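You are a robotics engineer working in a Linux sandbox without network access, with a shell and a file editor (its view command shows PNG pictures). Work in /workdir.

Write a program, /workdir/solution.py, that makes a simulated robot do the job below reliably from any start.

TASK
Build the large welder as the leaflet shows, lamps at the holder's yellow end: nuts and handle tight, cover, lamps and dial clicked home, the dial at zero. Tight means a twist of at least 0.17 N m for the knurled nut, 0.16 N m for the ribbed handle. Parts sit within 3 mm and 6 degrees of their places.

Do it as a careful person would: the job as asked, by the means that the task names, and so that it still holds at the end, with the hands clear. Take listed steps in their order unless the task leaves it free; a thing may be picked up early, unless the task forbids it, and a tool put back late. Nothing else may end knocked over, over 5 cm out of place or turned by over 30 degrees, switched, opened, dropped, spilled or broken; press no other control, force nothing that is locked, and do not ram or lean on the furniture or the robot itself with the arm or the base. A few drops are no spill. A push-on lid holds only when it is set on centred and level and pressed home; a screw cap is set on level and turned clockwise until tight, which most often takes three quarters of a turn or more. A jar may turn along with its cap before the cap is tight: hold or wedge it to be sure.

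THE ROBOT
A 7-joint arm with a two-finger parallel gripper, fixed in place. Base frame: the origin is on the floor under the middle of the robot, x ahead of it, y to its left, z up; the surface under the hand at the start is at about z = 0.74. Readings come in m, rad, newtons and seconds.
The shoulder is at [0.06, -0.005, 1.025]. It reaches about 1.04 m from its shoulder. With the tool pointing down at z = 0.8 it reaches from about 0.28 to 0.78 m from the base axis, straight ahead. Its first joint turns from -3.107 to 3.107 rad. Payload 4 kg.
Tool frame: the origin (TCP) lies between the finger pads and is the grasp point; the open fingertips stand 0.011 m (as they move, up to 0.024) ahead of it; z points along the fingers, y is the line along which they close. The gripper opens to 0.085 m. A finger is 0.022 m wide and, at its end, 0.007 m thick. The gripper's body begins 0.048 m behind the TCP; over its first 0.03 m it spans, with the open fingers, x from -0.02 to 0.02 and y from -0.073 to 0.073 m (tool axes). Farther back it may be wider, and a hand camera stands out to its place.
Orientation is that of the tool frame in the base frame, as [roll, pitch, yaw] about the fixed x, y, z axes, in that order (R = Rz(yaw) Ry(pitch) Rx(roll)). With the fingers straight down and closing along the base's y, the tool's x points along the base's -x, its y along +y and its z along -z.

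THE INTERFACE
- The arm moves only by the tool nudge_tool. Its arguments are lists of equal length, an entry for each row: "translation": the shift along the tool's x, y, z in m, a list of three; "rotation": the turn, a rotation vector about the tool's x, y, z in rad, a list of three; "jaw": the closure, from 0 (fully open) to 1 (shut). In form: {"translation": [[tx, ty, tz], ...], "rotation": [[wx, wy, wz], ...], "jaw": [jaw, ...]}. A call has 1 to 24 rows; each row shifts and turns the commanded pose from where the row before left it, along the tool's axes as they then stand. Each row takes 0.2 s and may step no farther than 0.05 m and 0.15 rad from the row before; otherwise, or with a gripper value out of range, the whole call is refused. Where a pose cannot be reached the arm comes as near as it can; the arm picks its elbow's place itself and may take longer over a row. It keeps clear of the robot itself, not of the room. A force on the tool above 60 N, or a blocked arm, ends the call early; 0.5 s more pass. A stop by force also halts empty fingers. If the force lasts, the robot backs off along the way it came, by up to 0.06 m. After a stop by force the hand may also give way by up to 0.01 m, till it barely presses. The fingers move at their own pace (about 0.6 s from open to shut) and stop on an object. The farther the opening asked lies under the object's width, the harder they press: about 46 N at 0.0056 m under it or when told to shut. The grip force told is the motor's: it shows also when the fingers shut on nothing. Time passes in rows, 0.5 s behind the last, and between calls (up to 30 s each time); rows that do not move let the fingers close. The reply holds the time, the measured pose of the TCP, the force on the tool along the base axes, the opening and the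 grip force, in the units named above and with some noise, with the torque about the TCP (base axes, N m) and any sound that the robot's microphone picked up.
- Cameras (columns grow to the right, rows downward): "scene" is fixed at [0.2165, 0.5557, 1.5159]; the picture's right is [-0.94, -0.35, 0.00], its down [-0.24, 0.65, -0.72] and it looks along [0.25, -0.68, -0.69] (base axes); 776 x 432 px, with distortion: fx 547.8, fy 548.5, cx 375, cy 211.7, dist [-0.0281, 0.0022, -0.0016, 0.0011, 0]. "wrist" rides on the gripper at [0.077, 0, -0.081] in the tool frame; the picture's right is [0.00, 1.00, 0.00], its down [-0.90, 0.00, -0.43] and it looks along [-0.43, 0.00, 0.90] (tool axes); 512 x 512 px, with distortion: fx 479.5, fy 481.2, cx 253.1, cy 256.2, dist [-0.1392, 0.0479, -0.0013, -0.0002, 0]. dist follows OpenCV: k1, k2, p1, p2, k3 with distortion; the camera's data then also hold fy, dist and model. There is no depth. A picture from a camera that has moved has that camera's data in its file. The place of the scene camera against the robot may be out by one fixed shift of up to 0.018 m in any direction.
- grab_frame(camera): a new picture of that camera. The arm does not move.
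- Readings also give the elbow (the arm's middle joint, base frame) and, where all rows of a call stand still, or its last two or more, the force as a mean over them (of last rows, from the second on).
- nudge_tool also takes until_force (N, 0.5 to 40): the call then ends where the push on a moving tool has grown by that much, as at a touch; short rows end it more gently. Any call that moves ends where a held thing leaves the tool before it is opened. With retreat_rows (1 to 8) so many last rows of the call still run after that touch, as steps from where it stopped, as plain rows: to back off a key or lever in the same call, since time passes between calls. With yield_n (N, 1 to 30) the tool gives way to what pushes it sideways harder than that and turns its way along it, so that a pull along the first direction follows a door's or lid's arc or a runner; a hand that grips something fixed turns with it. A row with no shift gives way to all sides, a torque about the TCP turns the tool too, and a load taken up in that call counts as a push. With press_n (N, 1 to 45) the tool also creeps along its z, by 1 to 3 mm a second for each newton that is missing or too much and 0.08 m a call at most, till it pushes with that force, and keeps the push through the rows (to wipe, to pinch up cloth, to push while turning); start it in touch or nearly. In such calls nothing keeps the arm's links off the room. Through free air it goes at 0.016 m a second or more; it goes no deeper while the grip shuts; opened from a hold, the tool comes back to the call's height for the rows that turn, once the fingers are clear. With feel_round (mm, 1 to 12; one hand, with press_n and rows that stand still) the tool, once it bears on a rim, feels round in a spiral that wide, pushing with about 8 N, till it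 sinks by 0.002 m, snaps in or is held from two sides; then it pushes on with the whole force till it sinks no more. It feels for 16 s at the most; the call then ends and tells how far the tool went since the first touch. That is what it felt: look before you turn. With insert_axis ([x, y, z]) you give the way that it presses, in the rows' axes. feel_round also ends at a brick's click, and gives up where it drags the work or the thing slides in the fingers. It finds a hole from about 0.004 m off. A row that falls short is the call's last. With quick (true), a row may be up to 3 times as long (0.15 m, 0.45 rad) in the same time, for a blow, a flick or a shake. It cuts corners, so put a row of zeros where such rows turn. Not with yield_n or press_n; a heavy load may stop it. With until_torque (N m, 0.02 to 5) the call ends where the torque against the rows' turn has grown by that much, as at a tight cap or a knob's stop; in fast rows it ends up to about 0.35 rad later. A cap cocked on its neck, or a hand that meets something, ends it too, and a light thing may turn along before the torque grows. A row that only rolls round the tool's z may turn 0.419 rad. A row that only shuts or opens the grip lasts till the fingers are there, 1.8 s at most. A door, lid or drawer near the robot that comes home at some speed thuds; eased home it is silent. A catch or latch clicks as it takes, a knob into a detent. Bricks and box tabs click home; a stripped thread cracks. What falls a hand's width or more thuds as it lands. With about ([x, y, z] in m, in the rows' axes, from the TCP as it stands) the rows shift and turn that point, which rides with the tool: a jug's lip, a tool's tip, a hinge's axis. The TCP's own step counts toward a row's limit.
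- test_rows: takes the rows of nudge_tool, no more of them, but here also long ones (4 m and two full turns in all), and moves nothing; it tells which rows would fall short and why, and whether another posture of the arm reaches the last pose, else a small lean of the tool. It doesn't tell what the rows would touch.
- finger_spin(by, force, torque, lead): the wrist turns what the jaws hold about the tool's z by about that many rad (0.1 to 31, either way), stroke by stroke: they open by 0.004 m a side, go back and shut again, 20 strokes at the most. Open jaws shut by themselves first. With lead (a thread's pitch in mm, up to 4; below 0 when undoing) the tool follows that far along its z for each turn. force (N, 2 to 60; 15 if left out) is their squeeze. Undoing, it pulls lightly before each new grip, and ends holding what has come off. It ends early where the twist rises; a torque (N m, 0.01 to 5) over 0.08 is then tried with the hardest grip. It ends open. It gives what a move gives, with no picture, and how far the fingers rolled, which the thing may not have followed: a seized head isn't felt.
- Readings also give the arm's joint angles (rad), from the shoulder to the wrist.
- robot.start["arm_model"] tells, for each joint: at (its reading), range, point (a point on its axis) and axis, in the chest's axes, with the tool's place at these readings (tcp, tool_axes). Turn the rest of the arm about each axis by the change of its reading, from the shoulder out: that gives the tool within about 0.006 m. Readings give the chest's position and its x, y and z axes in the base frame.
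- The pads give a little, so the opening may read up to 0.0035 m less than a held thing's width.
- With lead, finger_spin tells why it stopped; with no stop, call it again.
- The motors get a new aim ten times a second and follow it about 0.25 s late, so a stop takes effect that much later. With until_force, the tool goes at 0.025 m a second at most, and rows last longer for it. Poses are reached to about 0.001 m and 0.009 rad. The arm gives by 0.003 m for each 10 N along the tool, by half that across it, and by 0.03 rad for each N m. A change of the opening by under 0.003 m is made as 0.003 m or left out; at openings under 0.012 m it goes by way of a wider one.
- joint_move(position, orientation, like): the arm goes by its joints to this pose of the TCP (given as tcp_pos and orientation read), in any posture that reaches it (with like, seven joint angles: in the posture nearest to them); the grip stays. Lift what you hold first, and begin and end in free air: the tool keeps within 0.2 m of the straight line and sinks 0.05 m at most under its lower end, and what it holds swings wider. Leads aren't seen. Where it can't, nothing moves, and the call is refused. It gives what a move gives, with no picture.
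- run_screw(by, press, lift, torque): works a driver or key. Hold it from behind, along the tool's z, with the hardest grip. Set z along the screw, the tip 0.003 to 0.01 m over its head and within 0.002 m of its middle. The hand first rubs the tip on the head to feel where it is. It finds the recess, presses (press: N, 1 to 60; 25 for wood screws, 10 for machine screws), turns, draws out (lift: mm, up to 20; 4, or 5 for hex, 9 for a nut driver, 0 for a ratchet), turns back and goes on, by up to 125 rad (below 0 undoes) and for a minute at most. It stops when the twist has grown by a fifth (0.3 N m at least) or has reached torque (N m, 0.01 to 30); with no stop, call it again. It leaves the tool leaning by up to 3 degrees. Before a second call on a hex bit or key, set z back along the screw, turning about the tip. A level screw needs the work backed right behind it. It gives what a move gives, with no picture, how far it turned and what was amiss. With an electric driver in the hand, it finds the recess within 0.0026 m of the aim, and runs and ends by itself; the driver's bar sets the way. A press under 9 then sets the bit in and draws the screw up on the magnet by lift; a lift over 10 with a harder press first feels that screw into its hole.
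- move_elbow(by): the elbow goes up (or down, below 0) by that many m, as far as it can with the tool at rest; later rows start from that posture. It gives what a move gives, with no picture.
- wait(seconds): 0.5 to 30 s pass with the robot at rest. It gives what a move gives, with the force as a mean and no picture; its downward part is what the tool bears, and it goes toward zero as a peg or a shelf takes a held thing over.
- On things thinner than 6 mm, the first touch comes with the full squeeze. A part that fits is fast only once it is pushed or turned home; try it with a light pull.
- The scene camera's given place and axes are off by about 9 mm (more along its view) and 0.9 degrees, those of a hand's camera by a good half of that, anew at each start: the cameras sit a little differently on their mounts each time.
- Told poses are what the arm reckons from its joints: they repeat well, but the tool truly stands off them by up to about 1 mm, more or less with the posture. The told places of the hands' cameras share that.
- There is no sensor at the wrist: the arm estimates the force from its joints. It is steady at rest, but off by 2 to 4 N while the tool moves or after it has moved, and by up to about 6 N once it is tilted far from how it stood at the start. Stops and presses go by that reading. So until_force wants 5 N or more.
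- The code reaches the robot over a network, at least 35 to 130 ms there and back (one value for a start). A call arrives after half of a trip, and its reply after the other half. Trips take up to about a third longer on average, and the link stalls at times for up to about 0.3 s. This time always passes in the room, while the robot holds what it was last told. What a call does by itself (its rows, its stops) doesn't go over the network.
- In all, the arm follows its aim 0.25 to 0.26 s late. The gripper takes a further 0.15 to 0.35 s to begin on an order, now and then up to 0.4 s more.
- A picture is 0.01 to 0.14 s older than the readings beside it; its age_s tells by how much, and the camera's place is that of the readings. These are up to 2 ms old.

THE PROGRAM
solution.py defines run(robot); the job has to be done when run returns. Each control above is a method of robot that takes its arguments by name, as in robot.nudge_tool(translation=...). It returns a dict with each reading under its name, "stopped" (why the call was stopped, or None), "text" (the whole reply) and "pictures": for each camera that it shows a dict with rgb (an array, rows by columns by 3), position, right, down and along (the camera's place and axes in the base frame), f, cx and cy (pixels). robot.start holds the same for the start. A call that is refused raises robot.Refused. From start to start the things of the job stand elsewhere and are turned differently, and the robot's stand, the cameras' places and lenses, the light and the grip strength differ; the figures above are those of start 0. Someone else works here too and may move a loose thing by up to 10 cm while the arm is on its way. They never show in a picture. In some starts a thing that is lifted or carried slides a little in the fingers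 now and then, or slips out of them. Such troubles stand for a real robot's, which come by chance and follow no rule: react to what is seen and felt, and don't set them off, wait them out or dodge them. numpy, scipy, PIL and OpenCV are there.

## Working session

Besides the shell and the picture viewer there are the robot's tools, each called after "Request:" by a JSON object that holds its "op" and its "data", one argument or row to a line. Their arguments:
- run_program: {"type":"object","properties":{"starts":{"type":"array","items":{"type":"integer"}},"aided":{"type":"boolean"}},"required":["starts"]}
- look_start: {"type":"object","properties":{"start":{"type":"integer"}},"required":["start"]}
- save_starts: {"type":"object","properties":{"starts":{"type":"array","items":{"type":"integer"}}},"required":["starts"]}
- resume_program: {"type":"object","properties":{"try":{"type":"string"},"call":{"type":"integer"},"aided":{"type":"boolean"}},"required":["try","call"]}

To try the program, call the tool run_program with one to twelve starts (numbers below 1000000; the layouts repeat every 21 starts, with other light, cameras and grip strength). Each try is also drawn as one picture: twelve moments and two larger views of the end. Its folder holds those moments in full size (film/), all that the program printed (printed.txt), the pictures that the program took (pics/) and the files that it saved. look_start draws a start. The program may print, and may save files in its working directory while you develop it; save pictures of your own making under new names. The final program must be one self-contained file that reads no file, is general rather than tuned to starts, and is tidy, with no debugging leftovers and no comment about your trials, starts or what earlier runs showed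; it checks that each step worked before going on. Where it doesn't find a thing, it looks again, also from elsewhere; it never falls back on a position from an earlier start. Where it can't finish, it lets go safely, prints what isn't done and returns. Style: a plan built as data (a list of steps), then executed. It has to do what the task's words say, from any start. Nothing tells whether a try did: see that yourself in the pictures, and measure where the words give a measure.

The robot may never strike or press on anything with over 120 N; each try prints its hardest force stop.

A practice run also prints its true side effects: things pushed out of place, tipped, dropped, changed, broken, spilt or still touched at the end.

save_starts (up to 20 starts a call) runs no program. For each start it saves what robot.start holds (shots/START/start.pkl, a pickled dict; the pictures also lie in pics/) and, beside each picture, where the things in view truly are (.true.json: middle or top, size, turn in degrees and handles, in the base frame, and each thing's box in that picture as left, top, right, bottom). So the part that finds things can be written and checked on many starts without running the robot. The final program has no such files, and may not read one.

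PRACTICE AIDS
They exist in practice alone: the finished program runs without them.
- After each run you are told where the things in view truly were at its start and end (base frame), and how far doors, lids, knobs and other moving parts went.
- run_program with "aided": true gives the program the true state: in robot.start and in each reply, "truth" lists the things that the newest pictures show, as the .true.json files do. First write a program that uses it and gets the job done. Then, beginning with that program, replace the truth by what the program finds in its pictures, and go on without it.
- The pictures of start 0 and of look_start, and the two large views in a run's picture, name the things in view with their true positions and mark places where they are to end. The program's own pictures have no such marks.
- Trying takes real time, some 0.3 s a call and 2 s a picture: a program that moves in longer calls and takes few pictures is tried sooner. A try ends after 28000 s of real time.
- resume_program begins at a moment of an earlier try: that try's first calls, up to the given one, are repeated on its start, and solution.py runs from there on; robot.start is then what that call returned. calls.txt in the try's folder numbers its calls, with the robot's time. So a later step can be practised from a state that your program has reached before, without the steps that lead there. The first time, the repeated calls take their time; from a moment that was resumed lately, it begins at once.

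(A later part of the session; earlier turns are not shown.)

```bash
cd /workdir && cat src/p2_see.py
```

```text
# ---------------------------------------------------------------- pictures

CAMERA = pose((0.0769, 0, -0.0813)) @ turn(-0.4446 * Y) @ turn(PI / 2 * Z)  # in the tool frame
SIZE, FOCAL = 544, 480.0
LENS = np.array([[FOCAL, 0, (SIZE - 1) / 2], [0, FOCAL, (SIZE - 1) / 2], [0, 0, 1]])

# Colours as (brightness, red less green, blue less green) in logarithms, relative to the
# bench top: label, mean, spread, weight.
PALETTE = (
    (BENCH, (-0.1, 0.0, 0.0), (0.2, 0.012, 0.02), 10),
    (BENCH, (-0.55, 0.005, -0.01), (0.2, 0.02, 0.035), 2),
    (BLUE, (-0.85, -0.5, 0.95), (0.35, 0.18, 0.2), 2),
    (GOLD, (-0.35, 0.14, -0.65), (0.35, 0.06, 0.25), 1),
    (GREEN, (-0.85, -1.7, -0.72), (0.35, 0.7, 0.18), 2),
    (RED, (-0.65, 1.15, 0.27), (0.3, 0.35, 0.1), 1),
    (BLACK, (-0.78, -0.1, 0.22), (0.22, 0.022, 0.04), 1),
    (BLACK, (-1.55, -0.02, 0.07), (0.35, 0.06, 0.09), 2),
    (WHITE, (0.4, -0.075, 0.135), (0.13, 0.016, 0.024), 0.5),
    (WHITE, (-0.08, -0.042, 0.088), (0.2, 0.018, 0.03), 0.5),
    (GREY, (0.2, -0.11, 0.21), (0.26, 0.02, 0.026), 1),
    (WOOD, (-0.27, 0.13, -0.11), (0.14, 0.025, 0.035), 0.5),
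    (WOOD, (-1.0, 0.16, -0.12), (0.25, 0.035, 0.045), 0.5),
)

# How well a pixel's label (column) suits a model's colour (row).
SUITS = np.eye(12, dtype=np.float32)
SUITS[WHITE, GREY] = 0.5
SUITS[GREY, WHITE] = 0.7
SUITS[SHINY, [GREY, WHITE, BLACK, BENCH, GOLD]] = 1, 1, 0.8, 0.7, 0.5
SUITS[HOLE, [BLACK, BENCH, WOOD]] = 1, 0.5, 0.5
SUITS[PAPER, [WHITE, GREY, BLACK, BLUE, GREEN, RED, GOLD]] = 1, 1, 0.6, 0.6, 0.6, 0.6, 0.6


def tones(rgb):
    light = np.log(cv2.GaussianBlur(rgb.astype(np.float32), (0, 0), 0.7) + 8)
    return cv2.transform(light, np.array([[1 / 3, 1 / 3, 1 / 3], [1, -1, 0], [0, -1, 1]]))


def bench_tone(rgb):
    """The colour of the bench top, which fills most of a picture of the work."""
    tone = tones(rgb)[::4, ::4].reshape(-1, 3)
    tan = (tone[:, 0] > 4) & (abs(tone[:, 1] - 0.14) < 0.16) & (abs(tone[:, 2] + 0.25) < 0.18)
    return np.median(tone[tan] if tan.any() else tone, axis=0)


def classify(rgb, bench):
    tone = cv2.split(tones(rgb) - bench)
    best = np.full(rgb.shape[:2], np.inf, np.float32)
    labels = np.zeros(rgb.shape[:2], np.uint8)
    for label, mean, width, weight in PALETTE:
        misfit = sum(np.square((t - m) / w) for t, m, w in zip(tone, mean, width))
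        cost = (misfit + 6) * float(np.prod(width) / weight) ** 0.22
        labels[cost < best] = label
        best = np.minimum(best, cost)
    return labels


def camera_pose(picture):
    axes = np.c_[picture["right"], picture["down"], picture["along"]]
    return pose(picture["position"], Rotation.from_matrix(axes).as_matrix())


def lens_of(picture):
    matrix = [[picture["f"], 0, picture["cx"]], [0, picture.get("fy", picture["f"]), picture["cy"]], [0, 0, 1]]
    return np.array(matrix, float), np.array(picture.get("dist", [0] * 5), float)


class View:
    """A picture of the hand camera with its distortion taken out."""

    def __init__(self, picture, tool, width, bench, mount):
        maps = cv2.initUndistortRectifyMap(*lens_of(picture), None, LENS, (SIZE, SIZE), cv2.CV_32FC1)
        rows, columns = picture["rgb"].shape[:2]
        self.rgb = cv2.remap(picture["rgb"], *maps, cv2.INTER_CUBIC, borderMode=cv2.BORDER_REPLICATE)
        self.inside = (maps[0] > 2) & (maps[0] < columns - 3) & (maps[1] > 2) & (maps[1] < rows - 3)
        self.labels = classify(self.rgb, bench)
        self.tool, self.width, self.told = tool, width, tool @ CAMERA
        self.fingers = Thing(jaws(width, PADS), tool)
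        self.remount(mount)

    def remount(self, mount):
        self.pose = self.told @ mount
        self.eye = self.pose[:3, 3]
        self.open = self.inside.copy()
        hand = Thing(jaws(self.width, SHADE), self.tool)
        for low, high in zip(hand.shape.low, hand.shape.high):
            outline = cv2.convexHull(np.rint(self.project(place(hand.pose, grid(*zip(low, high))))).astype(np.int32))
            cv2.fillConvexPoly(self.open.view(np.uint8), outline, 0)
        self.free = self.open.copy()

    def project(self, points):
        local = (points - self.eye) @ self.pose[:3, :3]
        return FOCAL * local[..., :2] / np.maximum(local[..., 2:], 0.01) + LENS[:2, 2]

    def rays(self, pixels):
        return np.c_[(pixels - LENS[:2, 2]) / FOCAL, np.ones(len(pixels))] @ self.pose[:3, :3].T

    def shows(self, points, mask=None):
        pixels = np.rint(self.project(points)).astype(int)
        u, v = np.clip(pixels, 0, SIZE - 1).T
        return (self.open if mask is None else mask)[v, u] & (pixels[:, 0] == u) & (pixels[:, 1] == v)

    def draw(self, thing, others=(), cells=48):
        """The thing's colours on a window of the picture (-1 beside it, -2 where others show),
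        and that window."""
        outline = self.project(place(thing.pose, thing.shape.corners))
        low, high = np.clip(outline.min(0), 0, SIZE), np.clip(outline.max(0), 0, SIZE)
        step = max(1, round(np.sqrt(np.prod(high - low)) / cells))
        low, high = np.clip([low - 3 * step - 3, high + 3 * step + 3], 0, SIZE).astype(int)
        columns, rows = (np.arange(a, b, step) for a, b in zip(low, high))
        rays = self.rays(grid(rows, columns)[:, ::-1])
        depth, solid = thing.cast(self.eye, rays)
        colours = np.where(depth < np.inf, thing.shape.colour[solid], -1)
        for other in others:
            colours[other.cast(self.eye, rays)[0] < depth] = -2
        return colours.reshape(len(rows), len(columns)), np.s_[low[1]:high[1]:step, low[0]:high[0]:step]

    def explain(self, thing):
        """Takes the pixels that a known thing accounts for out of further searches."""
        colours, (rows, columns) = self.draw(thing, cells=110)
        window = np.s_[rows.start:rows.stop, columns.start:columns.stop]
        labels = self.labels[window]
        for colour in np.unique(colours[colours >= 0]):
            area = cv2.resize(np.uint8(colours == colour), None, fx=rows.step, fy=rows.step,
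                              interpolation=cv2.INTER_NEAREST)
            area = cv2.dilate(area, np.ones((rows.step + 4,) * 2, np.uint8))[:labels.shape[0], :labels.shape[1]]
            self.free[window] &= ~((area > 0) & (SUITS[colour, labels] > 0) & (labels != BENCH))


# ---------------------------------------------------------------- fitting models to pictures

LEAST_SCORE = 0.3


def edge_terms(thing, view, blur, others=()):
    """Matches the thing's visible edges with the picture's, within about blur pixels. Gives
    the edge points, pixels moved per metre moved, offsets in pixels and weights."""
    eye = place(inv(thing.pose), view.eye)
    points, tangents = thing.shape.edges(eye)
    world = place(thing.pose, points)
    keep = np.flatnonzero(view.shows(world, view.inside if thing is view.fingers else None))
    for cover in (thing, *others):
        if len(keep):
            keep = keep[cover.cast(view.eye, world[keep] - view.eye, 0.15 * MM)[0] > 0.999]
    if not len(keep):
        return np.zeros((0, 3)), np.zeros((0, 3)), np.zeros(0), np.zeros(0)
    world, sight = world[keep], world[keep] - view.eye
    across = np.cross(sight, tangents[keep] @ thing.pose[:3, :3].T)
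    normal = across @ view.pose[:3, :2]
    length = norm(normal, axis=1, keepdims=True) + 1e-9
    slopes = FOCAL * across / length / (sight @ view.pose[:3, 2:3])
    steps = np.arange(-2.5 * blur - 1.5, 2.5 * blur + 1.6, 0.5)
    probes = np.float32(view.project(world)[:, None] + (normal / length)[:, None] * steps[:, None])
    profile = np.float32(cv2.remap(view.rgb, probes[..., 0], probes[..., 1], cv2.INTER_CUBIC))
    contrast = norm(profile[:, 3:] - profile[:, :-3], axis=2) / ((profile[:, 3:] + profile[:, :-3]).mean(2) + 60)
    before, here, after = contrast[:, :-2], contrast[:, 1:-1], contrast[:, 2:]
    peak = (here > before) & (here >= after)
    offsets = steps[1:-4] + 0.75 + 0.25 * (after - before) / np.where(peak, 2 * here - before - after, 1)
    votes = peak * here ** 2 / (here ** 2 + 0.07 ** 2) * np.exp(-0.5 * (offsets / blur) ** 2)
    total = votes.sum(1)
    weights = total / (total + 0.15) * np.minimum(1, 3 * length[:, 0] / norm(sight, axis=1))
    return world, slopes, (votes * offsets).sum(1) / (total + 1e-9), weights


def jacobian(points, slopes, centre):
    return np.c_[slopes, np.cross(points - centre, slopes)]


def slide(thing, rise=0.0):
    """Freedom of a thing at rest: likely twists (rows), in the base frame."""
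    spins = thing.kind.same != 0 or abs(thing.pose[2, 2]) < 0.9
    tips = 0.06 * thing.fallen
    return np.diag([0.01, 0.01, max(rise, tips / 30), tips, tips, 0.2 * spins])


def fit(thing, views, freedom=None, others=(), blurs=(4, 3, 2, 1.5, 1, 0.8, 0.8)):
    """A copy of the thing, moved within its freedom till its edges lie on those seen."""
    freedom = slide(thing) if freedom is None else freedom
    moved, amounts = Thing(thing.kind, thing.pose), np.zeros(len(freedom))
    for blur in blurs:
        stiffness, pull = np.eye(len(freedom)), -amounts
        for view in views:
            points, slopes, offsets, weights = edge_terms(moved, view, blur, others)
            J = jacobian(points, slopes, moved.centre) @ freedom.T
            stiffness = stiffness + (J.T * weights) @ J / blur ** 2
            pull = pull + J.T @ (weights * offsets) / blur ** 2
        amounts = amounts + np.linalg.solve(stiffness, pull) * (1.4 if blur > 1 else 1)
        moved.pose = twisted(thing.pose, amounts @ freedom, thing.centre)
    return moved


def edge_score(thing, views, others=()):
    """The share of the thing's visible edges that the pictures bear out."""
    weights = np.concatenate([edge_terms(thing, view, 0.8, others)[3] for view in views])
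    return weights.sum() / (len(weights) + 5)


def colour_score(thing, views, others=()):
    """How well the thing's colours fill its outline, and how far they end there."""
    counts, hits, margin, spill, total = np.zeros(12), np.zeros(12), 1.0, 0.0, 1.0
    for view in views:
        colours, window = view.draw(thing, others)
        labels, free, within = view.labels[window], view.free[window], colours >= 0
        if not within.any():
            continue
        total += (within & view.open[window]).sum()
        counts += np.bincount(colours[within & free], minlength=12)
        hits += np.bincount(colours[within & free], SUITS[colours, labels][within & free], 12)
        near, far = (cv2.dilate(np.uint8(within), np.ones((k, k), np.uint8)) > 0 for k in (3, 7))
        margin += (far & ~near & view.open[window]).sum()
        spill += (far & ~near & free & (colours == -1) & (labels != BENCH)).sum()
    weights = np.sqrt(counts) * np.where(np.isin(np.arange(12), (SHINY, HOLE)), 0.4, 1)
    filled = (weights * hits / (counts + 1e-9)).sum() / (weights.sum() + 1e-9)
    return filled * (1 - 0.8 * spill / margin) * min(1, 2.5 * counts.sum() / total)


def rate(thing, views, others=()):
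    thing.score = colour_score(thing, views, others) * np.sqrt(edge_score(thing, views, others)) if views else 0.0
    return thing


def merit(thing, views, others=()):
    """The score, with a bonus for yellow where the model has brass: that tells two ends apart."""
    yellows = [np.zeros(10)]
    for view in views * (GOLD in thing.shape.colour and thing.kind.alike > 1):
        colours, window = view.draw(thing, others, cells=200)
        yellows.append(np.log(view.rgb[window][(colours == GOLD) & view.open[window]] + 8.0) @ (0.5, 0.5, -1) - 0.32)
    return rate(thing, views, others).score + np.clip(np.concatenate(yellows), -0.1, 0.5).mean()


def best_views(thing, views, most=4):
    """The views that show most of the thing, and largest."""
    probes = place(thing.pose, (thing.shape.corners + 2 * thing.shape.centre) / 3)
    worth = [view.shows(probes).mean() ** 2 / norm(view.eye - thing.centre) for view in views]
    return [views[i] for i in np.argsort(worth)[::-1][:most] if worth[i] > 0.3 * max(worth)]


def plan_view(thing):
    """Sample points of a thing at the origin as seen from above, with colours and weights;
    those just outside it expect bare bench."""
    reach = place(thing.pose, thing.shape.corners)[:, :2].max(0)
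    step = np.clip(np.sqrt(np.prod(reach)) / 4, 2 * MM, 10 * MM)
    inner = grid(*(spread(-r, r, step) for r in reach))
    outer = grid(*(spread(-r - 1.2 * step, r + 1.2 * step, step) for r in reach))
    flat = np.vstack([inner, outer])
    depth, solid = thing.cast(np.c_[flat, np.full(len(flat), 2.0)], np.tile(-Z, (len(flat), 1)))
    hit = depth < np.inf
    top = np.flatnonzero(hit[:len(inner)])
    gaps = norm(flat[:, None] - flat[top], axis=2)
    rim = np.flatnonzero(~hit & (gaps.min(1) > 0.9 * step) & (gaps.min(1) < 1.9 * step))[::2]
    heights = 2.0 - depth[np.r_[top, top[gaps[rim].argmin(1)]]]
    colours = np.r_[thing.shape.colour[solid[top]], np.full(len(rim), BENCH)]
    weights = np.r_[np.full(len(top), 0.7 / len(top)), np.full(len(rim), 0.3 / len(rim))]
    return np.c_[flat[np.r_[top, rim]], heights], colours, weights


def scan(kind, rest, views, low, high, most):
    """The likeliest poses of a kind that rests in this way, its centre between two corners."""
    points, colours, weights = plan_view(Thing(kind, rest))
    cell = max(2 * MM, kind.shape.radius / 40)
    rim = int(kind.shape.radius * 1.5 / cell) + 4
    columns, rows = np.ceil((high - low)[:2] / cell).astype(int)
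    size = (columns + 2 * rim, rows + 2 * rim)
    layers = {}

    def layer(colour, level):
        if (colour, level) not in layers:
            plane = np.array([[cell, 0, low[0] - rim * cell], [0, cell, low[1] - rim * cell], [0, 0, level * 2 * cell], [0, 0, 1]])
            suits = np.resize(np.uint8(SUITS[colour] * 100), 256)
            sums = np.zeros((size[1], size[0], 2), np.float32)
            for view in views:
                pair = cv2.merge([cv2.LUT(view.labels, suits) * view.free, view.free.view(np.uint8)])
                sums += cv2.warpPerspective(pair, LENS @ (inv(view.pose) @ plane)[:3], size,
                                            flags=cv2.INTER_NEAREST | cv2.WARP_INVERSE_MAP)
            layers[colour, level] = (sums[..., 0] / 100 + (0.3 if colour == BENCH else 0.1)) / (sums[..., 1] + 0.3)
        return layers[colour, level]

    period = 2 * PI if abs(rest[2, 2]) < 0.9 else 2 * PI / (kind.same or np.inf)
    best, best_yaw = np.zeros((2, rows, columns), np.float32)
    for yaw in spread(0, period, np.clip(2.2 * cell / kind.shape.radius, 0.05, 0.4)):
        total = np.zeros_like(best)
        shifts = np.rint(place(turn(yaw * Z), points)[:, :2] / cell).astype(int) + rim
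        for (i, j), height, colour, weight in zip(shifts, points[:, 2], colours, weights):
            cv2.scaleAdd(layer(colour, round(height / 2 / cell))[j:j + rows, i:i + columns], weight, total, total)
        best_yaw[total > best] = yaw
        best = np.maximum(best, total)
    found = []
    while len(found) < most and best.max() > 0.5:
        j, i = np.unravel_index(best.argmax(), best.shape)
        found.append(Thing(kind, pose((low[0] + i * cell, low[1] + j * cell, 0)) @ turn(best_yaw[j, i] * Z) @ rest, best[j, i]))
        cv2.circle(best, (int(i), int(j)), int(0.5 * kind.shape.radius / cell), 0, -1)
    return found


def floors(kind, low, high, known, fallen):
    """Heights at which a kind may rest between two corners, each with the corners of its area."""
    levels = [(TABLE + rise, low, high) for rise in ((0, 0.012) if kind.shape.radius < 0.035 else (0,))]
    for thing in known * fallen:
        corners = place(thing.pose, thing.shape.corners)
        area = np.maximum(low, corners.min(0)), np.minimum(high, corners.max(0))
        if thing.pose[2, 2] > 0.99 and thing.shape.radius > 0.06 and min((area[1] - area[0])[:2]) > 0.005:
            widest = np.argsort(-thing.shape.half[:, :2].prod(1))[:1 + (thing.kind is HOLDER)]
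            levels += [(thing.pose[2, 3] + top, *area) for top in thing.shape.high[widest, 2]]
    return levels


def search(kinds, views, low, high, known, fallen, least, options=()):
    """Finds one thing for each entry of kinds, with its centre between two corners. The best
    match is taken first and its pixels are then no longer free for the others."""
    options = list(options)
    for kind in dict.fromkeys(kinds):
        guesses = [guess for floor, *area in floors(kind, low, high, known, fallen) for rest in resting(kind, fallen, floor)
                   for guess in scan(kind, rest, views, *area, kinds.count(kind) + 1 + (floor == TABLE) * (1 + 6 * fallen))]
        for guess in guesses:
            guess.score = colour_score(guess, best_views(guess, views, 2), beside(guess, known, 0.02))
        for guess in sorted(guesses, key=lambda guess: -guess.score)[:8 + 8 * fallen]:
            if guess.score > 0.15:
                options.append(settle(guess, views, beside(guess, known)))
    wanted, found = list(kinds), []
    while options:
        best = max(options, key=lambda option: option.score - 0.08 * (option.fallen + floats(option, known)))
        if best.score < least:
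            break
        found.append(best)
        wanted.remove(best.kind)
        for view in views:
            view.explain(best)
        options = [option for option in options if option.kind in wanted and not overlap(option, best)]
        for option in beside(best, options, 0.04):
            rate(option, best_views(option, views), beside(option, known + found))
    return found


def beside(thing, things, gap=0.08):
    return [other for other in things if other is not thing and other.distance([thing.centre])[0] < thing.shape.radius + gap]


def floats(thing, others):
    return headroom([thing]) > 0.004 and all(other.cast(thing.centre, -Z[None])[0][0] == np.inf for other in others)


def overlap(one, other):
    return min(one.distance([other.centre])[0], other.distance([one.centre])[0]) < 0


def variants(thing):
    """The poses that could be taken for this one: turned about z, or end for end."""
    kind, lying = thing.kind, abs(thing.pose[2, 2]) < 0.5
    axis, turns = (Z, 2) if lying else (Y, 2) if 180 in kind.rests else (Z, min(kind.alike, 2 if thing.fallen else 24))
    return [Thing(kind, twisted(thing.pose, np.r_[0, 0, 0, axis * 2 * PI * k / turns], thing.centre)) for k in range(turns)]


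def settle(thing, views, others=()):
    """The best fit among a rough pose and its variants."""
    views = best_views(thing, views)
    freedom = slide(thing, rise=0.004 if len(views) > 1 and thing.shape.radius < 0.035 else 0.0005)
    options = variants(thing)
    if len(options) > 4:
        options = variants(fit(thing, views, freedom, others))
        options = sorted(options, key=lambda option: -colour_score(option, views))[:2]
    worth = partial(merit, views=views, others=others)
    options = sorted((fit(option, views, freedom, others) for option in options), key=worth)[-2:]
    echoes = [fit(Thing(thing.kind, option.pose @ pose(shift * MM)), views, freedom, others)
              for option in options for shift in thing.kind.echoes]
    return max(options + echoes, key=worth) if echoes else options[-1]


LOOSE = np.diag([0.02] * 3 + [0.05] * 3)
LEEWAY = np.r_[0.006, 0.006, 0.01, [0.012] * 3, 0.02, 0.02, 0.001, 1e-4, 1e-4, 0.1]


def rough_mount(holder, views):
    """A first guess of the camera's place on the hand, from the holder as each view has it."""
    seen = []
    for view in views:
        for guess in scan(HOLDER, *resting(HOLDER), [view], holder.centre - 0.05, holder.centre + 0.05, 1):
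            own = rate(fit(settle(guess, [view]), [view], LOOSE, blurs=(4, 4, 3, 3, 2, 2, 1, 1)), [view])
            if own.score > 0.5:
                seen.append((view, view.project(place(own.pose, own.shape.corners))))

    def misfit(amounts):
        corners = place(twisted(holder.pose, amounts[6:], holder.centre), holder.shape.corners)
        mount = twisted(np.eye(4), amounts[:6], np.zeros(3))
        local = [place(inv(view.told @ mount), corners) for view, _ in seen]
        errors = [FOCAL * p[:, :2] / p[:, 2:] + LENS[:2, 2] - pixels for p, (_, pixels) in zip(local, seen)]
        return np.r_[np.ravel(errors), amounts / LEEWAY]

    amounts = least_squares(misfit, np.zeros(12), x_scale=LEEWAY, loss="soft_l1").x
    holder.pose = twisted(holder.pose, amounts[6:], holder.centre)
    return twisted(np.eye(4), amounts[:6], np.zeros(3))


def calibrate(holder, views):
    """Fits the camera's place on the hand and the holder's on the bench together."""
    mount, amounts = rough_mount(holder, views), np.zeros(12)
    start, better = holder.pose, mount
    for blur in (4, 4, 3, 3, 2, 2, 1.5, 1.5, 1, 1, 0.8, 0.8, 0.8):
        stiffness, pull = np.diag(LEEWAY ** -2.0), -amounts / LEEWAY ** 2
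        for view in views:
            view.remount(better)
            for thing in (holder, view.fingers):
                points, slopes, offsets, weights = edge_terms(thing, view, blur)
                camera = -jacobian(place(inv(view.pose), points), slopes @ view.pose[:3, :3], 0)
                J = np.c_[camera, (thing is holder) * jacobian(points, slopes, start[:3, 3])]
                stiffness = stiffness + (J.T * weights) @ J / blur ** 2
                pull = pull + J.T @ (weights * offsets) / blur ** 2
        amounts = amounts + np.linalg.solve(stiffness, pull) * (1.4 if blur > 1 else 1)
        holder.pose = twisted(start, amounts[6:], start[:3, 3])
        better = mount @ twisted(np.eye(4), amounts[:6], np.zeros(3))
    for view in views:
        view.remount(better)
    return better
```

```bash
cd /workdir && cat src/p3_arm.py
```

```text
# ---------------------------------------------------------------- the arm

SHOULDER = np.array([0.06, 0.0, 1.025])
UPPER, FORE, HAND = 0.4208, 0.3143, 0.3095
OPEN = 0.085
FLIP = turn(PI * X)
JOINT_LOW, JOINT_HIGH = np.array([[-2.6, -0.6, -1, 0.12, -2.6, -1.4, -2.9], [2.6, 2.1, 1, 2.5, 2.6, 2.04, 2.9]])
RESERVE = np.array([0.1, 0.1, 0, 0.14, 0.1, 0.08, 0.17])


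class Trouble(Exception):
    """Something that the present attempt can't get past."""


def joints_for(tool, reserve=RESERVE, like=np.zeros(7)):
    """Joint angles with the elbow straight up, or None where they come too near their limits.
    The wrist may bend either way; the one nearer to like is taken."""
    wrist = tool[:3, 3] - HAND * tool[:3, 2] - SHOULDER
    bend = (wrist @ wrist - UPPER ** 2 - FORE ** 2) / (2 * UPPER * FORE)
    if abs(bend) >= 1:
        return None
    base, elbow = heading(wrist), np.arccos(bend)
    lift = np.arctan2(norm(wrist[:2]), wrist[2]) - np.arctan2(FORE * np.sin(elbow), UPPER + FORE * bend)
    M = turn(-(lift + elbow) * Y) @ turn(-base * Z) @ tool
    roll, pitch, spin = -heading(M[:, 2]), np.arccos(np.clip(M[2, 2], -1, 1)), np.arctan2(M[2, 1], M[2, 0])
    ways = np.array([[base, lift, 0, elbow, roll, pitch, spin],
                     [base, lift, 0, elbow, wrap(roll + PI), -pitch, wrap(spin + PI)]])
    ways = ways[((ways >= JOINT_LOW + reserve) & (ways <= JOINT_HIGH - reserve)).all(1) & (True, abs(roll) > 2.1)]
    return min(ways, key=lambda joints: abs(joints - like)[4:].sum(), default=None)


def tool_for(q):
    return (pose(SHOULDER) @ turn(q[0] * Z) @ turn(q[1] * Y) @ pose(UPPER * Z) @ turn(q[3] * Y) @ pose(FORE * Z)
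            @ turn(-q[4] * Z) @ turn(q[5] * Y) @ pose(HAND * Z) @ turn((PI - q[6]) * Z))


def between(A, B, share):
    return pose(A[:3, 3] + share * (B - A)[:3, 3], (A @ turn(share * rotvec(inv(A) @ B)))[:3, :3])


def straight(A, B, step):
    distance, angle = apart(A, B)
    count = max(1, int(np.ceil(max(distance / step, angle / min(0.14, 8 * step)))))
    return [between(A, B, (k + 1) / count) for k in range(count)]


def raised(T, height):
    return pose(height * Z) @ T


def backed(tool, distance):
    return tool @ pose(-distance * Z)


def gazing(target, yaw, tilt, distance):
    """The tool pose that centres target in the picture, the camera leaning out on the side yaw."""
    return pose(target) @ turn(yaw * Z) @ turn(tilt * Y) @ FLIP @ turn(PI / 2 * Z) @ pose(-distance * Z) @ inv(CAMERA)


def within_reach(tool):
    """The pose, or one shifted as little as needed toward the middle of the arm's range."""
    way = outward(heading(tool[:3, 3] - SHOULDER))
    for shift in sorted(0.015 * np.arange(-20, 10), key=abs):
        if joints_for(pose(shift * way) @ tool, RESERVE * (shift != 0)) is not None:
            return pose(shift * way) @ tool
    return None


class Arm:
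    """The robot's controls, in terms of poses in the base frame. Rows are relative to the pose
    last commanded, so that is kept track of as aim."""

    def __init__(self, robot):
        self.robot, self.reading = robot, robot.start
        self.aim, self.aim_known = self.tool, False
        self.opening, self.clicked = min(OPEN, self.width), False

    @property
    def tool(self):
        return pose(self.reading["tcp_pos"], Rotation.from_euler("xyz", self.reading["orientation"]).as_matrix())

    @property
    def width(self):
        return self.reading["gripper_width"]

    @property
    def joints(self):
        return np.array(self.reading["joint angles"])

    @property
    def force(self):
        return np.array(self.reading["wrist_force"])

    @property
    def stopped(self):
        return self.reading["stopped"] or ""

    def read(self, reply):
        self.reading = reply
        self.clicked |= any(sound in str(reply.get("heard")) for sound in ("snap", "click"))

    def call(self, control, **arguments):
        """Runs a control that moves the tool in its own way."""
        self.read(getattr(self.robot, control)(**arguments))
        self.aim, self.aim_known = self.tool, False

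    def follow(self, poses, **options):
        """Moves through the poses, a row for each; False if it was stopped on the way."""
        for first in range(0, len(poses), 24):
            chain = [self.aim] + poses[first:first + 24]
            steps = [inv(a) @ b for a, b in itertools.pairwise(chain)]
            self.read(self.robot.nudge_tool(
                translation=[step[:3, 3].tolist() for step in steps],
                rotation=[rotvec(step).tolist() for step in steps],
                jaw=[float(1 - self.opening / OPEN)] * len(steps), **options))
            self.aim = chain[-1]
            if self.stopped:
                "as was asked" in self.reading["stopped"] or log("  STOP", self.reading["stopped"][:70], off(self.tool, self.aim), self.force)  #DEV
                passed = [T for a, b in itertools.pairwise(chain) for T in straight(a, b, 0.0005)]
                self.aim = min(passed, key=lambda T: apart(T, self.tool) @ np.array([1, 0.1]))
                self.aim_known = False
                return False
        return True

    def move(self, goal, step=0.01, rest=0, **options):
        return self.follow(straight(self.aim, goal, step) + [goal] * rest, **options)

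    def push(self, force, rows=2, **options):
        """Presses straight down, where the tool stands."""
        attitude = self.aim[:3, :3]
        self.follow([self.aim] * rows, press_n=force, insert_axis=(-attitude[2]).tolist(), **options)
        self.aim, self.aim_known = pose(self.tool[:3, 3], attitude), False

    def come_to_rest(self):
        """In free air: waits till the tool stands, and draws aim toward where it does."""
        before = self.aim
        for _ in range(4):
            if apart(self.tool, before) @ np.array([1, 0.1]) < 0.002:
                break
            before = self.tool
            self.follow([self.aim] * 2)
        self.aim, self.aim_known = between(self.aim, self.tool, 0.4 if self.aim_known else 0.9), True

    def set_jaws(self, opening):
        self.opening = float(np.clip(opening, 0, OPEN))
        self.follow([self.aim] * 2)

    def swing(self, goal):
        """Goes to a pose by the joints, into the posture with the elbow up; False if refused."""
        try:
            self.call("joint_move", position=goal[:3, 3].tolist(), like=joints_for(goal, 0).tolist(),
                      orientation=Rotation.from_matrix(goal[:3, :3]).as_euler("xyz").tolist())
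        except self.robot.Refused as refusal:
            log("refused", refusal)  #DEV
            return False
        if apart(self.tool, goal)[0] < 0.003:
            self.aim, self.aim_known = goal, True
        return True

    def unwind(self):
        """From any posture to the one with the elbow up and the camera facing outward."""
        side = heading(self.tool[:3, 3] - SHOULDER)
        home = tool_for([side, 0.1, 0, 1.6, 0, PI - 1.7, 0])
        for _ in range(4):
            if self.swing(home) and abs(self.joints[2]) < 0.4:
                return
            self.move(pose(tool_for([side, 0, 0, 1.65, 0, PI - 1.65, 0])[:3, 3], self.aim[:3, :3]), 0.04)
            self.call("move_elbow", by=0.2)
        raise Trouble("the arm can't get into its working posture")


# ---------------------------------------------------------------- keeping clear

@dataclass
class Grip:
    """The tool's pose in a part's frame, the part's width, and the opening that passes it."""
    tool: np.ndarray
    width: float
    opening: float


def hand_at(tool, width):
    return [Thing(kind, tool) for kind in (jaws(round(width, 3), BULK), PALM, WRIST)]


def headroom(movers):
    """Height of the lowest point of these things above the bench."""
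    return min((mover.shape.wires @ mover.pose[2, :3]).min() + mover.pose[2, 3] for mover in movers) - TABLE


def clearance(movers, things, enough):
    for mover, thing in itertools.product(movers, things):
        if enough > 0 and norm(mover.centre - thing.centre) < mover.shape.radius + thing.shape.radius + enough:
            enough = gap(mover, thing, enough)
    return enough


def route(start, posture, goal, width, things, load=None):
    """Rows from start (joints at posture) to goal that keep clear, as low as may be and slower near things.
    load is a thing in the hand, its pose given in the tool frame."""
    def room(tool):
        movers = hand_at(tool, width) + ([Thing(load.kind, tool @ load.pose)] if load else [])
        return clearance(movers, things, min(0.05, headroom(movers)))

    ends = [(end, min(room(end), 0.02)) for end in (start, goal)]

    def leg(A, qa, B, qb, widening):
        by_joints = qa is not None and qb is not None and max(abs(qb - qa)) > 0.45
        rows, share = [A], 0.0

        def at(t):
            return tool_for(qa + t * (qb - qa)) if by_joints else between(A, B, t)

        while share < 1:
            free = room(rows[-1])
            if free < min(0.02, *(0.6 * own + widening * apart(rows[-1], end)[0] - 0.002 for end, own in ends)):
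                return None
            distance, angle = apart(at(share), at(share + 0.01))
            pace = np.clip(0.008 + 0.8 * free, 0.008, 0.046)
            share = min(1, share + 0.01 / max(distance / pace, angle / min(0.135, 5 * pace), 1e-6))
            rows += straight(rows[-1], at(share), 0.049)
        return rows[1:]

    top, final = max(start[2, 3], goal[2, 3]), joints_for(goal, like=posture / 2)
    final = posture if final is None else final
    for widening, rise in itertools.product((0.15, 0.02), (None, 0, 0.03, 0.06, 0.1, 0.15, 0.2, 0.26)):
        stops = [] if rise is None else [within_reach(raised(T, top + rise - T[2, 3])) for T in (start, goal)]
        if any(stop is None for stop in stops):
            continue
        rows, chain = [], [start, *stops, goal]
        joints = [joints_for(T, 0, posture if 2 * k < len(chain) else final) for k, T in enumerate(chain)]
        for (A, qa), (B, qb) in itertools.pairwise(zip(chain, joints)):
            piece = leg(A, qa, B, qb, widening) if max(apart(A, B)) > 1e-5 else []
            if piece is None:
                break
            rows += piece
        else:
            return rows
    return None


def spun(T, count):
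    return [T @ turn(2 * PI * k / count * Z) for k in range(count)]


def lean_of(tool):
    return np.degrees(np.arccos(np.clip(-tool[2, 2], -1, 1)))


def closings(part):
    """Lines along which the pads can close on a part: frame (y along the line), width, cost."""
    kind = part.kind
    height, _, *widths = np.array(kind.hold) * MM
    if kind.same == 0:
        length = kind.shape.corners[-1, 2]
        lines = [(pose(height * Z), widths[0], 0)]
        if length < 0.03 and abs(part.pose[2, 2]) < 0.5:
            lines.append((pose(length / 2 * Z) @ turn(PI / 2 * X), length, 1.5))
        return lines
    frames = spun(pose(height * Z), 24 if kind.alike > 4 else 2 * len(widths))
    return [(frame, widths[k % len(widths)], 0.5 * (k % len(widths))) for k, frame in enumerate(frames)]


def stances(part):
    """Poses that the part may be taken in, with their costs: a round one is the same all
    round, and a flat-sided one rocks into line with slightly slanting pads."""
    if part.kind.same == 0:
        return [(T, 0) for T in spun(part.pose, 24)]
    up = part.kind.hold[0] * MM * Z
    return [(part.pose @ pose(up) @ turn(rock * X) @ pose(-up), 30 * abs(rock)) for rock in (0, 0.1, -0.1, 0.2, -0.2)]


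def plan_carry(part, goals, things, start, stroke=0.03, most_lean=60):
    """The best way to take the part and bring it to one of the goal poses, which it enters from
    stroke above. Gives the tool's pose for taking it, the grip and the goal; or None."""
    deepest, here, rooms = part.kind.hold[1] * MM, joints_for(start), {}

    def reachable(poses, base, limit, slant=0.28):
        for T, cost in poses:
            tool = T @ base
            lean = lean_of(tool)
            joints = joints_for(tool) if lean < limit + 3 and abs(tool[2, 1]) < slant else None
            if joints is not None:
                strain = 0.2 * abs(joints[6]) + max(0, abs(joints[6]) - 1.5) + 3 * max(0, 0.6 - joints[3]) + 3 * abs(tool[2, 1])
                yield T, joints, cost + strain + lean / 25 + (lean / 45) ** 2

    def room(tool, grip, lift):
        key = (tool.tobytes(), grip.opening)
        if key not in rooms:
            free = 0.006 if headroom(hand_at(tool, grip.width)[:2]) > 0.001 else -1
            for stance, width in [(tool, grip.opening), (tool, grip.width),
                                  *[(backed(tool, d), grip.opening) for d in (0.015, 0.03, 0.045)],
                                  *[(raised(tool, d), grip.width) for d in (lift / 2, lift)]]:
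                if free > 0.0008:
                    free = clearance(hand_at(stance, width), things, free) if joints_for(stance) is not None else -1
            for height, start in itertools.product((0.06, 0.1, 0.14), (tool, backed(tool, 0.045))):
                if free > 0.0008:
                    free = clearance(hand_at(raised(start, height), grip.opening), things, free + height / 30) - height / 30
            rooms[key] = free
        return rooms[key]

    options = []
    for (frame, width, extra), tilt in itertools.product(closings(part), np.radians(np.arange(-180, 180, 15))):
        base = frame @ turn(tilt * Y) @ FLIP @ pose(-tip_ahead(width) * Z)
        takes = list(reachable(stances(part), base, 62, 0.55))
        gives = list(reachable([(goal, 0) for goal in goals], base, most_lean)) if takes else []
        for (T, qt, taking), (goal, qg, giving) in itertools.product(takes, gives):
            travel = 0.25 * norm(qg - qt) + (0 if here is None else 0.1 * norm(qt - here))
            options.append((extra + taking + giving + travel, base, width, T, goal))
    pads = sorted((2 * (1 - depth / deepest) + 120 * abs(aside) + 1.0 * (play < 0.01), depth, aside, play)
                  for depth in np.linspace(deepest, 2.5 * MM, 5) for aside in (0, 0.004, -0.004, 0.007, -0.007)
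                  for play in (0.012, 0.006) if depth > 0.5 * abs(aside))
    best, lowest = None, np.inf
    for cost, base, width, T, goal in sorted(options, key=lambda option: option[0]):
        for extra, depth, aside, play in pads:
            if cost + extra >= lowest or len(rooms) > 6000:
                break
            grip = Grip(base @ pose((aside, 0, depth)), width, min(OPEN, width + play))
            taking = room(T @ grip.tool, grip, 0.03)
            giving = room(goal @ grip.tool, grip, stroke) if taking > 0.0008 else -1
            total = cost + extra + 500 * (0.006 - taking) + 300 * max(0, 0.003 - giving)
            if giving > 0.0008 and total < lowest:
                best, lowest = (T @ grip.tool, grip, goal), total
    return best
```

```bash
cd /workdir && cat src/p4_bench.py
```

```text
# ---------------------------------------------------------------- knowing the bench

WORK_LOW, WORK_HIGH = np.array([-0.3, -0.54, 0]), np.array([0.37, 0.54, 0])  # about the holder
SURE_SCORE, GOOD_SCORE = 0.42, 0.5


def blue_spot(picture):
    """Where the largest blue patch of a picture lies on the bench, or None."""
    red, green, blue = picture["rgb"].astype(float).transpose(2, 0, 1)
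    mask = (blue > 1.8 * red) & (blue > 1.5 * green) & (blue > 30)
    _, _, stats, middles = cv2.connectedComponentsWithStats(np.uint8(mask))
    camera = camera_pose(picture)
    for index in np.argsort(-stats[1:, 4]) + 1:
        ray = camera[:3, :3] @ inv(lens_of(picture)[0]) @ np.r_[middles[index], 1]
        depth = (TABLE + 0.02 - camera[2, 3]) / ray[2]
        point = camera[:3, 3] + depth * ray
        if stats[index, 4] * (depth / picture["f"]) ** 2 > 0.002 and 0.3 < norm(point[:2]) < 0.85 and point[0] > 0.3:
            return point
    return None


class Bench:
    """The things on the bench as they are known, and the looking that keeps them known."""

    def __init__(self, arm):
        self.arm, self.things, self.load = arm, [], None
        self.mount, self.offset, self.tone = np.eye(4), np.zeros(3), None

    def others(self, *left_out):
        return [thing for thing in self.things if thing not in left_out]

    def around(self, thing):
        """The things that may hide part of this one, the one in the hand included."""
        held = [Thing(self.load.kind, self.arm.tool @ self.load.pose)] if self.load else []
        return beside(thing, self.things) + held

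    def go(self, goal, rest=2):
        rows = route(self.arm.aim, self.arm.joints, goal, max(self.arm.width, self.arm.opening), self.things, self.load)
        if rows is None:
            raise Trouble("there is no clear way for the hand")
        if not self.arm.follow(rows + [goal] * rest):
            raise Trouble("the hand was stopped on its way")
        if rest > 1:
            self.arm.come_to_rest()

    def photograph(self):
        picture = self.arm.robot.grab_frame(camera="wrist")["pictures"]["wrist"]
        return picture, self.arm.tool, min(OPEN, self.arm.width)

    def develop(self, picture, _, width):
        tool = pose(-self.offset) @ camera_pose(picture) @ inv(CAMERA)
        view = View(picture, tool, width, self.tone, self.mount)
        record(self, picture, view)  #DEV
        return view

    def snap(self):
        return self.develop(*self.photograph())

    def viewpoint(self, target, yaw, tilt, distance, unlike=()):
        """A free pose near the wished one that shows the target, from another side than unlike."""
        blockers = [thing for thing in self.things if 0.012 < thing.distance([target])[0] < 0.2]
        options = grid((0, 0.5, -0.5, 1.1, -1.1, 1.8, -1.8), np.arange(-0.8, 0.95, 0.1), (1, 1.2, 1.45, 1.8))
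        sights = np.array([turn((yaw + aside) * Z)[:3, :3] @ turn(lean * Y)[:3, 2] for aside, lean, _ in options])
        costs = abs(options - (0, tilt, 1)) @ (0.9, 1, 1)
        for view in unlike:
            costs += 8 * np.maximum(0, 0.5 - norm(sights + view.pose[:3, 2], axis=1))
        for aside, lean, scale in options[np.argsort(costs)]:
            tool = gazing(target, yaw + aside, lean, distance * scale)
            if joints_for(tool) is None:
                continue
            camera, hand = tool @ CAMERA, hand_at(tool, self.arm.opening)
            hidden = any(thing.cast(camera[:3, 3], camera[None, :3, 2])[0][0] < distance * scale - 0.02 for thing in blockers)
            if not hidden and clearance(hand, self.things, min(0.025, headroom(hand))) >= 0.025:
                return tool
        raise Trouble("there is no place to look from")

    def look(self, target, yaw, distance, tilts=(-0.05, 0.55)):
        views = []
        for tilt in tilts:
            self.go(self.viewpoint(target, yaw, tilt, distance, views))
            views.append(self.snap())
        return views

    def sweep(self, middle):
        """Photographs the whole work area from above, row by row."""
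        shots = []
        for row, x in enumerate((0.24, 0.03, -0.18)):
            for y in np.linspace(-0.47, 0.47, 6)[::(-1) ** row]:
                target = np.array([middle[0] + x, middle[1] + y, TABLE])
                out = target - SHOULDER
                tilt = np.clip(1.6 * (0.6 - norm(out[:2])), -0.5, 0.3)
                self.go(within_reach(gazing(target, heading(out), tilt, 0.4 / np.cos(tilt))), rest=1)
                shots.append(self.photograph())
        return shots

    def find_holder(self):
        """Roughly where the holder is: from the scene camera, or else from the hand."""
        robot = self.arm.robot
        middle = blue_spot(robot.grab_frame(camera="scene")["pictures"]["scene"])
        for side in (0, -0.6, 0.6):
            if middle is None:
                self.go(gazing(0.55 * outward(side) + TABLE * Z, side, 0.1, 0.45))
                middle = blue_spot(self.photograph()[0])
        if middle is None:
            raise Trouble("the holder isn't to be seen")
        return middle

    def survey(self):
        """Calibrates the hand camera on the holder and finds all the things."""
        middle = self.find_holder()
        shots = self.sweep(middle)
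        for yaw, tilt in ((1.6, 0.5), (0.0, 0.6), (0.0, 0.0), (-1.6, 0.5)):
            self.go(within_reach(gazing(middle, yaw, tilt, 0.28)), rest=3)
            shots.append(self.photograph())
        self.tone = bench_tone(shots[-2][0]["rgb"])
        self.offset = np.median([(camera_pose(picture) @ inv(CAMERA) - tool)[:3, 3] for picture, tool, _ in shots], axis=0)
        views = [self.develop(*shot) for shot in shots]
        guesses = scan(HOLDER, *resting(HOLDER), views[-4:], middle - 0.08, middle + 0.08, 1)
        if not guesses:
            raise Trouble("the holder isn't where it seemed to be")
        self.holder = max(variants(guesses[0]), key=lambda option: colour_score(option, views[-4:]))
        self.holder.loose = False
        self.mount = calibrate(self.holder, best_views(self.holder, views, 9))
        for view in views:
            view.remount(self.mount)
        log("holder", desc(rate(self.holder, views[-4:])), "mount", off(self.mount, np.eye(4)), self.offset * 1000)  #DEV
        self.things = [self.holder]
        self.take_stock(views)

    def take_stock(self, views):
        """Finds the loose things anew in pictures of the whole work area."""
        self.things = [thing for thing in self.things if not thing.loose]
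        for view, thing in itertools.product(views, self.things):
            view.explain(thing)
        area = self.holder.centre + WORK_LOW, self.holder.centre + WORK_HIGH
        rounds = [(group, False, GOOD_SCORE) for group in GROUPS] + [(sum(GROUPS[1:], ()), True, LEAST_SCORE)]
        for group, fallen, least in rounds:
            wanted = [kind for kind in group for _ in range(kind.count - sum(thing.kind is kind for thing in self.things))]
            found = search(wanted, views, *area, self.things, fallen, least)
            stands = [Thing(STAND, thing.pose @ inv(turn(np.radians(LEAFLET.rests[0]) * Y)))
                      for thing in found if thing.kind is LEAFLET]
            for view, stand in itertools.product(views, stands):
                view.explain(stand)
            self.things += found + stands
        for thing in self.things:
            thing.loose &= bool(thing.kind.hold)
            self.ground(thing)
        log("stock", "; ".join(desc(thing) for thing in self.things))  #DEV

    def ground(self, thing):
        """Sets a loose thing down on what lies under its middle."""
        if thing.loose:
            origin = thing.centre + (headroom([thing]) + TABLE + 0.008 - thing.centre[2]) * Z
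            drops = [other.cast(origin, -Z[None])[0][0] for other in beside(thing, self.things, 0.0)]
            floor = origin[2] - min([drop for drop in drops if drop > 0] + [origin[2] - TABLE])
            rise = floor - TABLE - headroom([thing])
            if abs(rise) < 0.006:
                thing.pose = raised(thing.pose, rise)

    def refresh(self, views, middle, reach):
        """Brings the loose things within reach of a point up to date; one that isn't found gets score 0."""
        near = [thing for thing in self.things if thing.distance([middle])[0] < reach + 0.1]
        shown = [thing for thing in near if thing.loose and thing.distance([middle])[0] < reach
                 and sum(view.shows(thing.centre[None])[0] for view in views) >= min(2, len(views))]
        missing = []
        for thing in shown:
            seen = settle(thing, views, beside(thing, self.things))
            log("  seen", desc(seen), off(seen.pose, thing.pose), np.array([100 * rate(fit(v, views), views).score for v in variants(seen)]) if 1 < len(variants(seen)) < 5 else "")  #DEV
            if seen.score < SURE_SCORE:
                missing.append(thing)
            else:
                thing.pose, thing.score = seen.pose, seen.score
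                self.ground(thing)
        if not missing:
            return
        for view, thing in itertools.product(views, near):
            if thing not in missing:
                view.explain(thing)
        found = search([thing.kind for thing in missing], views, middle - reach - 0.1, middle + reach + 0.1, self.others(*missing))
        for thing in missing:
            same = [seen for seen in found if seen.kind is thing.kind]
            seen = min(same, key=lambda seen: norm(seen.centre - thing.centre), default=Thing(thing.kind, thing.pose))
            found = [other for other in found if other is not seen]
            thing.pose, thing.score = seen.pose, seen.score
            self.ground(thing)
            log("  SOUGHT", desc(thing))  #DEV

    def locate(self, part, yaw):
        """Measures a part from close by, looking farther round where it isn't in its place."""
        close = 0.15 + 1.2 * part.shape.radius
        for distance in (close, close, 0.36, close, close):
            before = part.centre
            self.refresh(self.look(before, yaw, distance), before, 0.06)
            if part.score and distance == close and norm(part.centre - before) < 0.04:
                return True
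        return False

    def choose(self, kind):
        """The loose part of this kind to take next; the bench is searched again if none is known."""
        for _ in range(2):
            parts = [thing for thing in self.things if thing.kind is kind and thing.loose and thing.score]
            if parts:
                return max(parts, key=lambda part: (part.score == SURE_SCORE, clearance([part], self.others(part), 0.05)))
            self.take_stock([self.develop(*shot) for shot in self.sweep(self.holder.centre)])
        raise Trouble(f"no {kind.name} is to be seen")

    def free_spot(self, part):
        """A place on the bench, well within reach, with room round it."""
        spots = self.holder.centre * (1, 1, 0) + grid(np.arange(-0.22, 0.1, 0.02), np.arange(-0.36, 0.37, 0.02), [0])
        room = np.min([thing.distance(spots + (TABLE + 0.01) * Z) for thing in self.others(part)], axis=0)
        merit = (np.minimum(room, 0.07 + part.shape.radius) - 0.3 * abs(norm(spots, axis=1) - 0.52)
                 - 0.03 * norm(spots - part.centre, axis=1))
        return spots[np.argmax(merit)]
```

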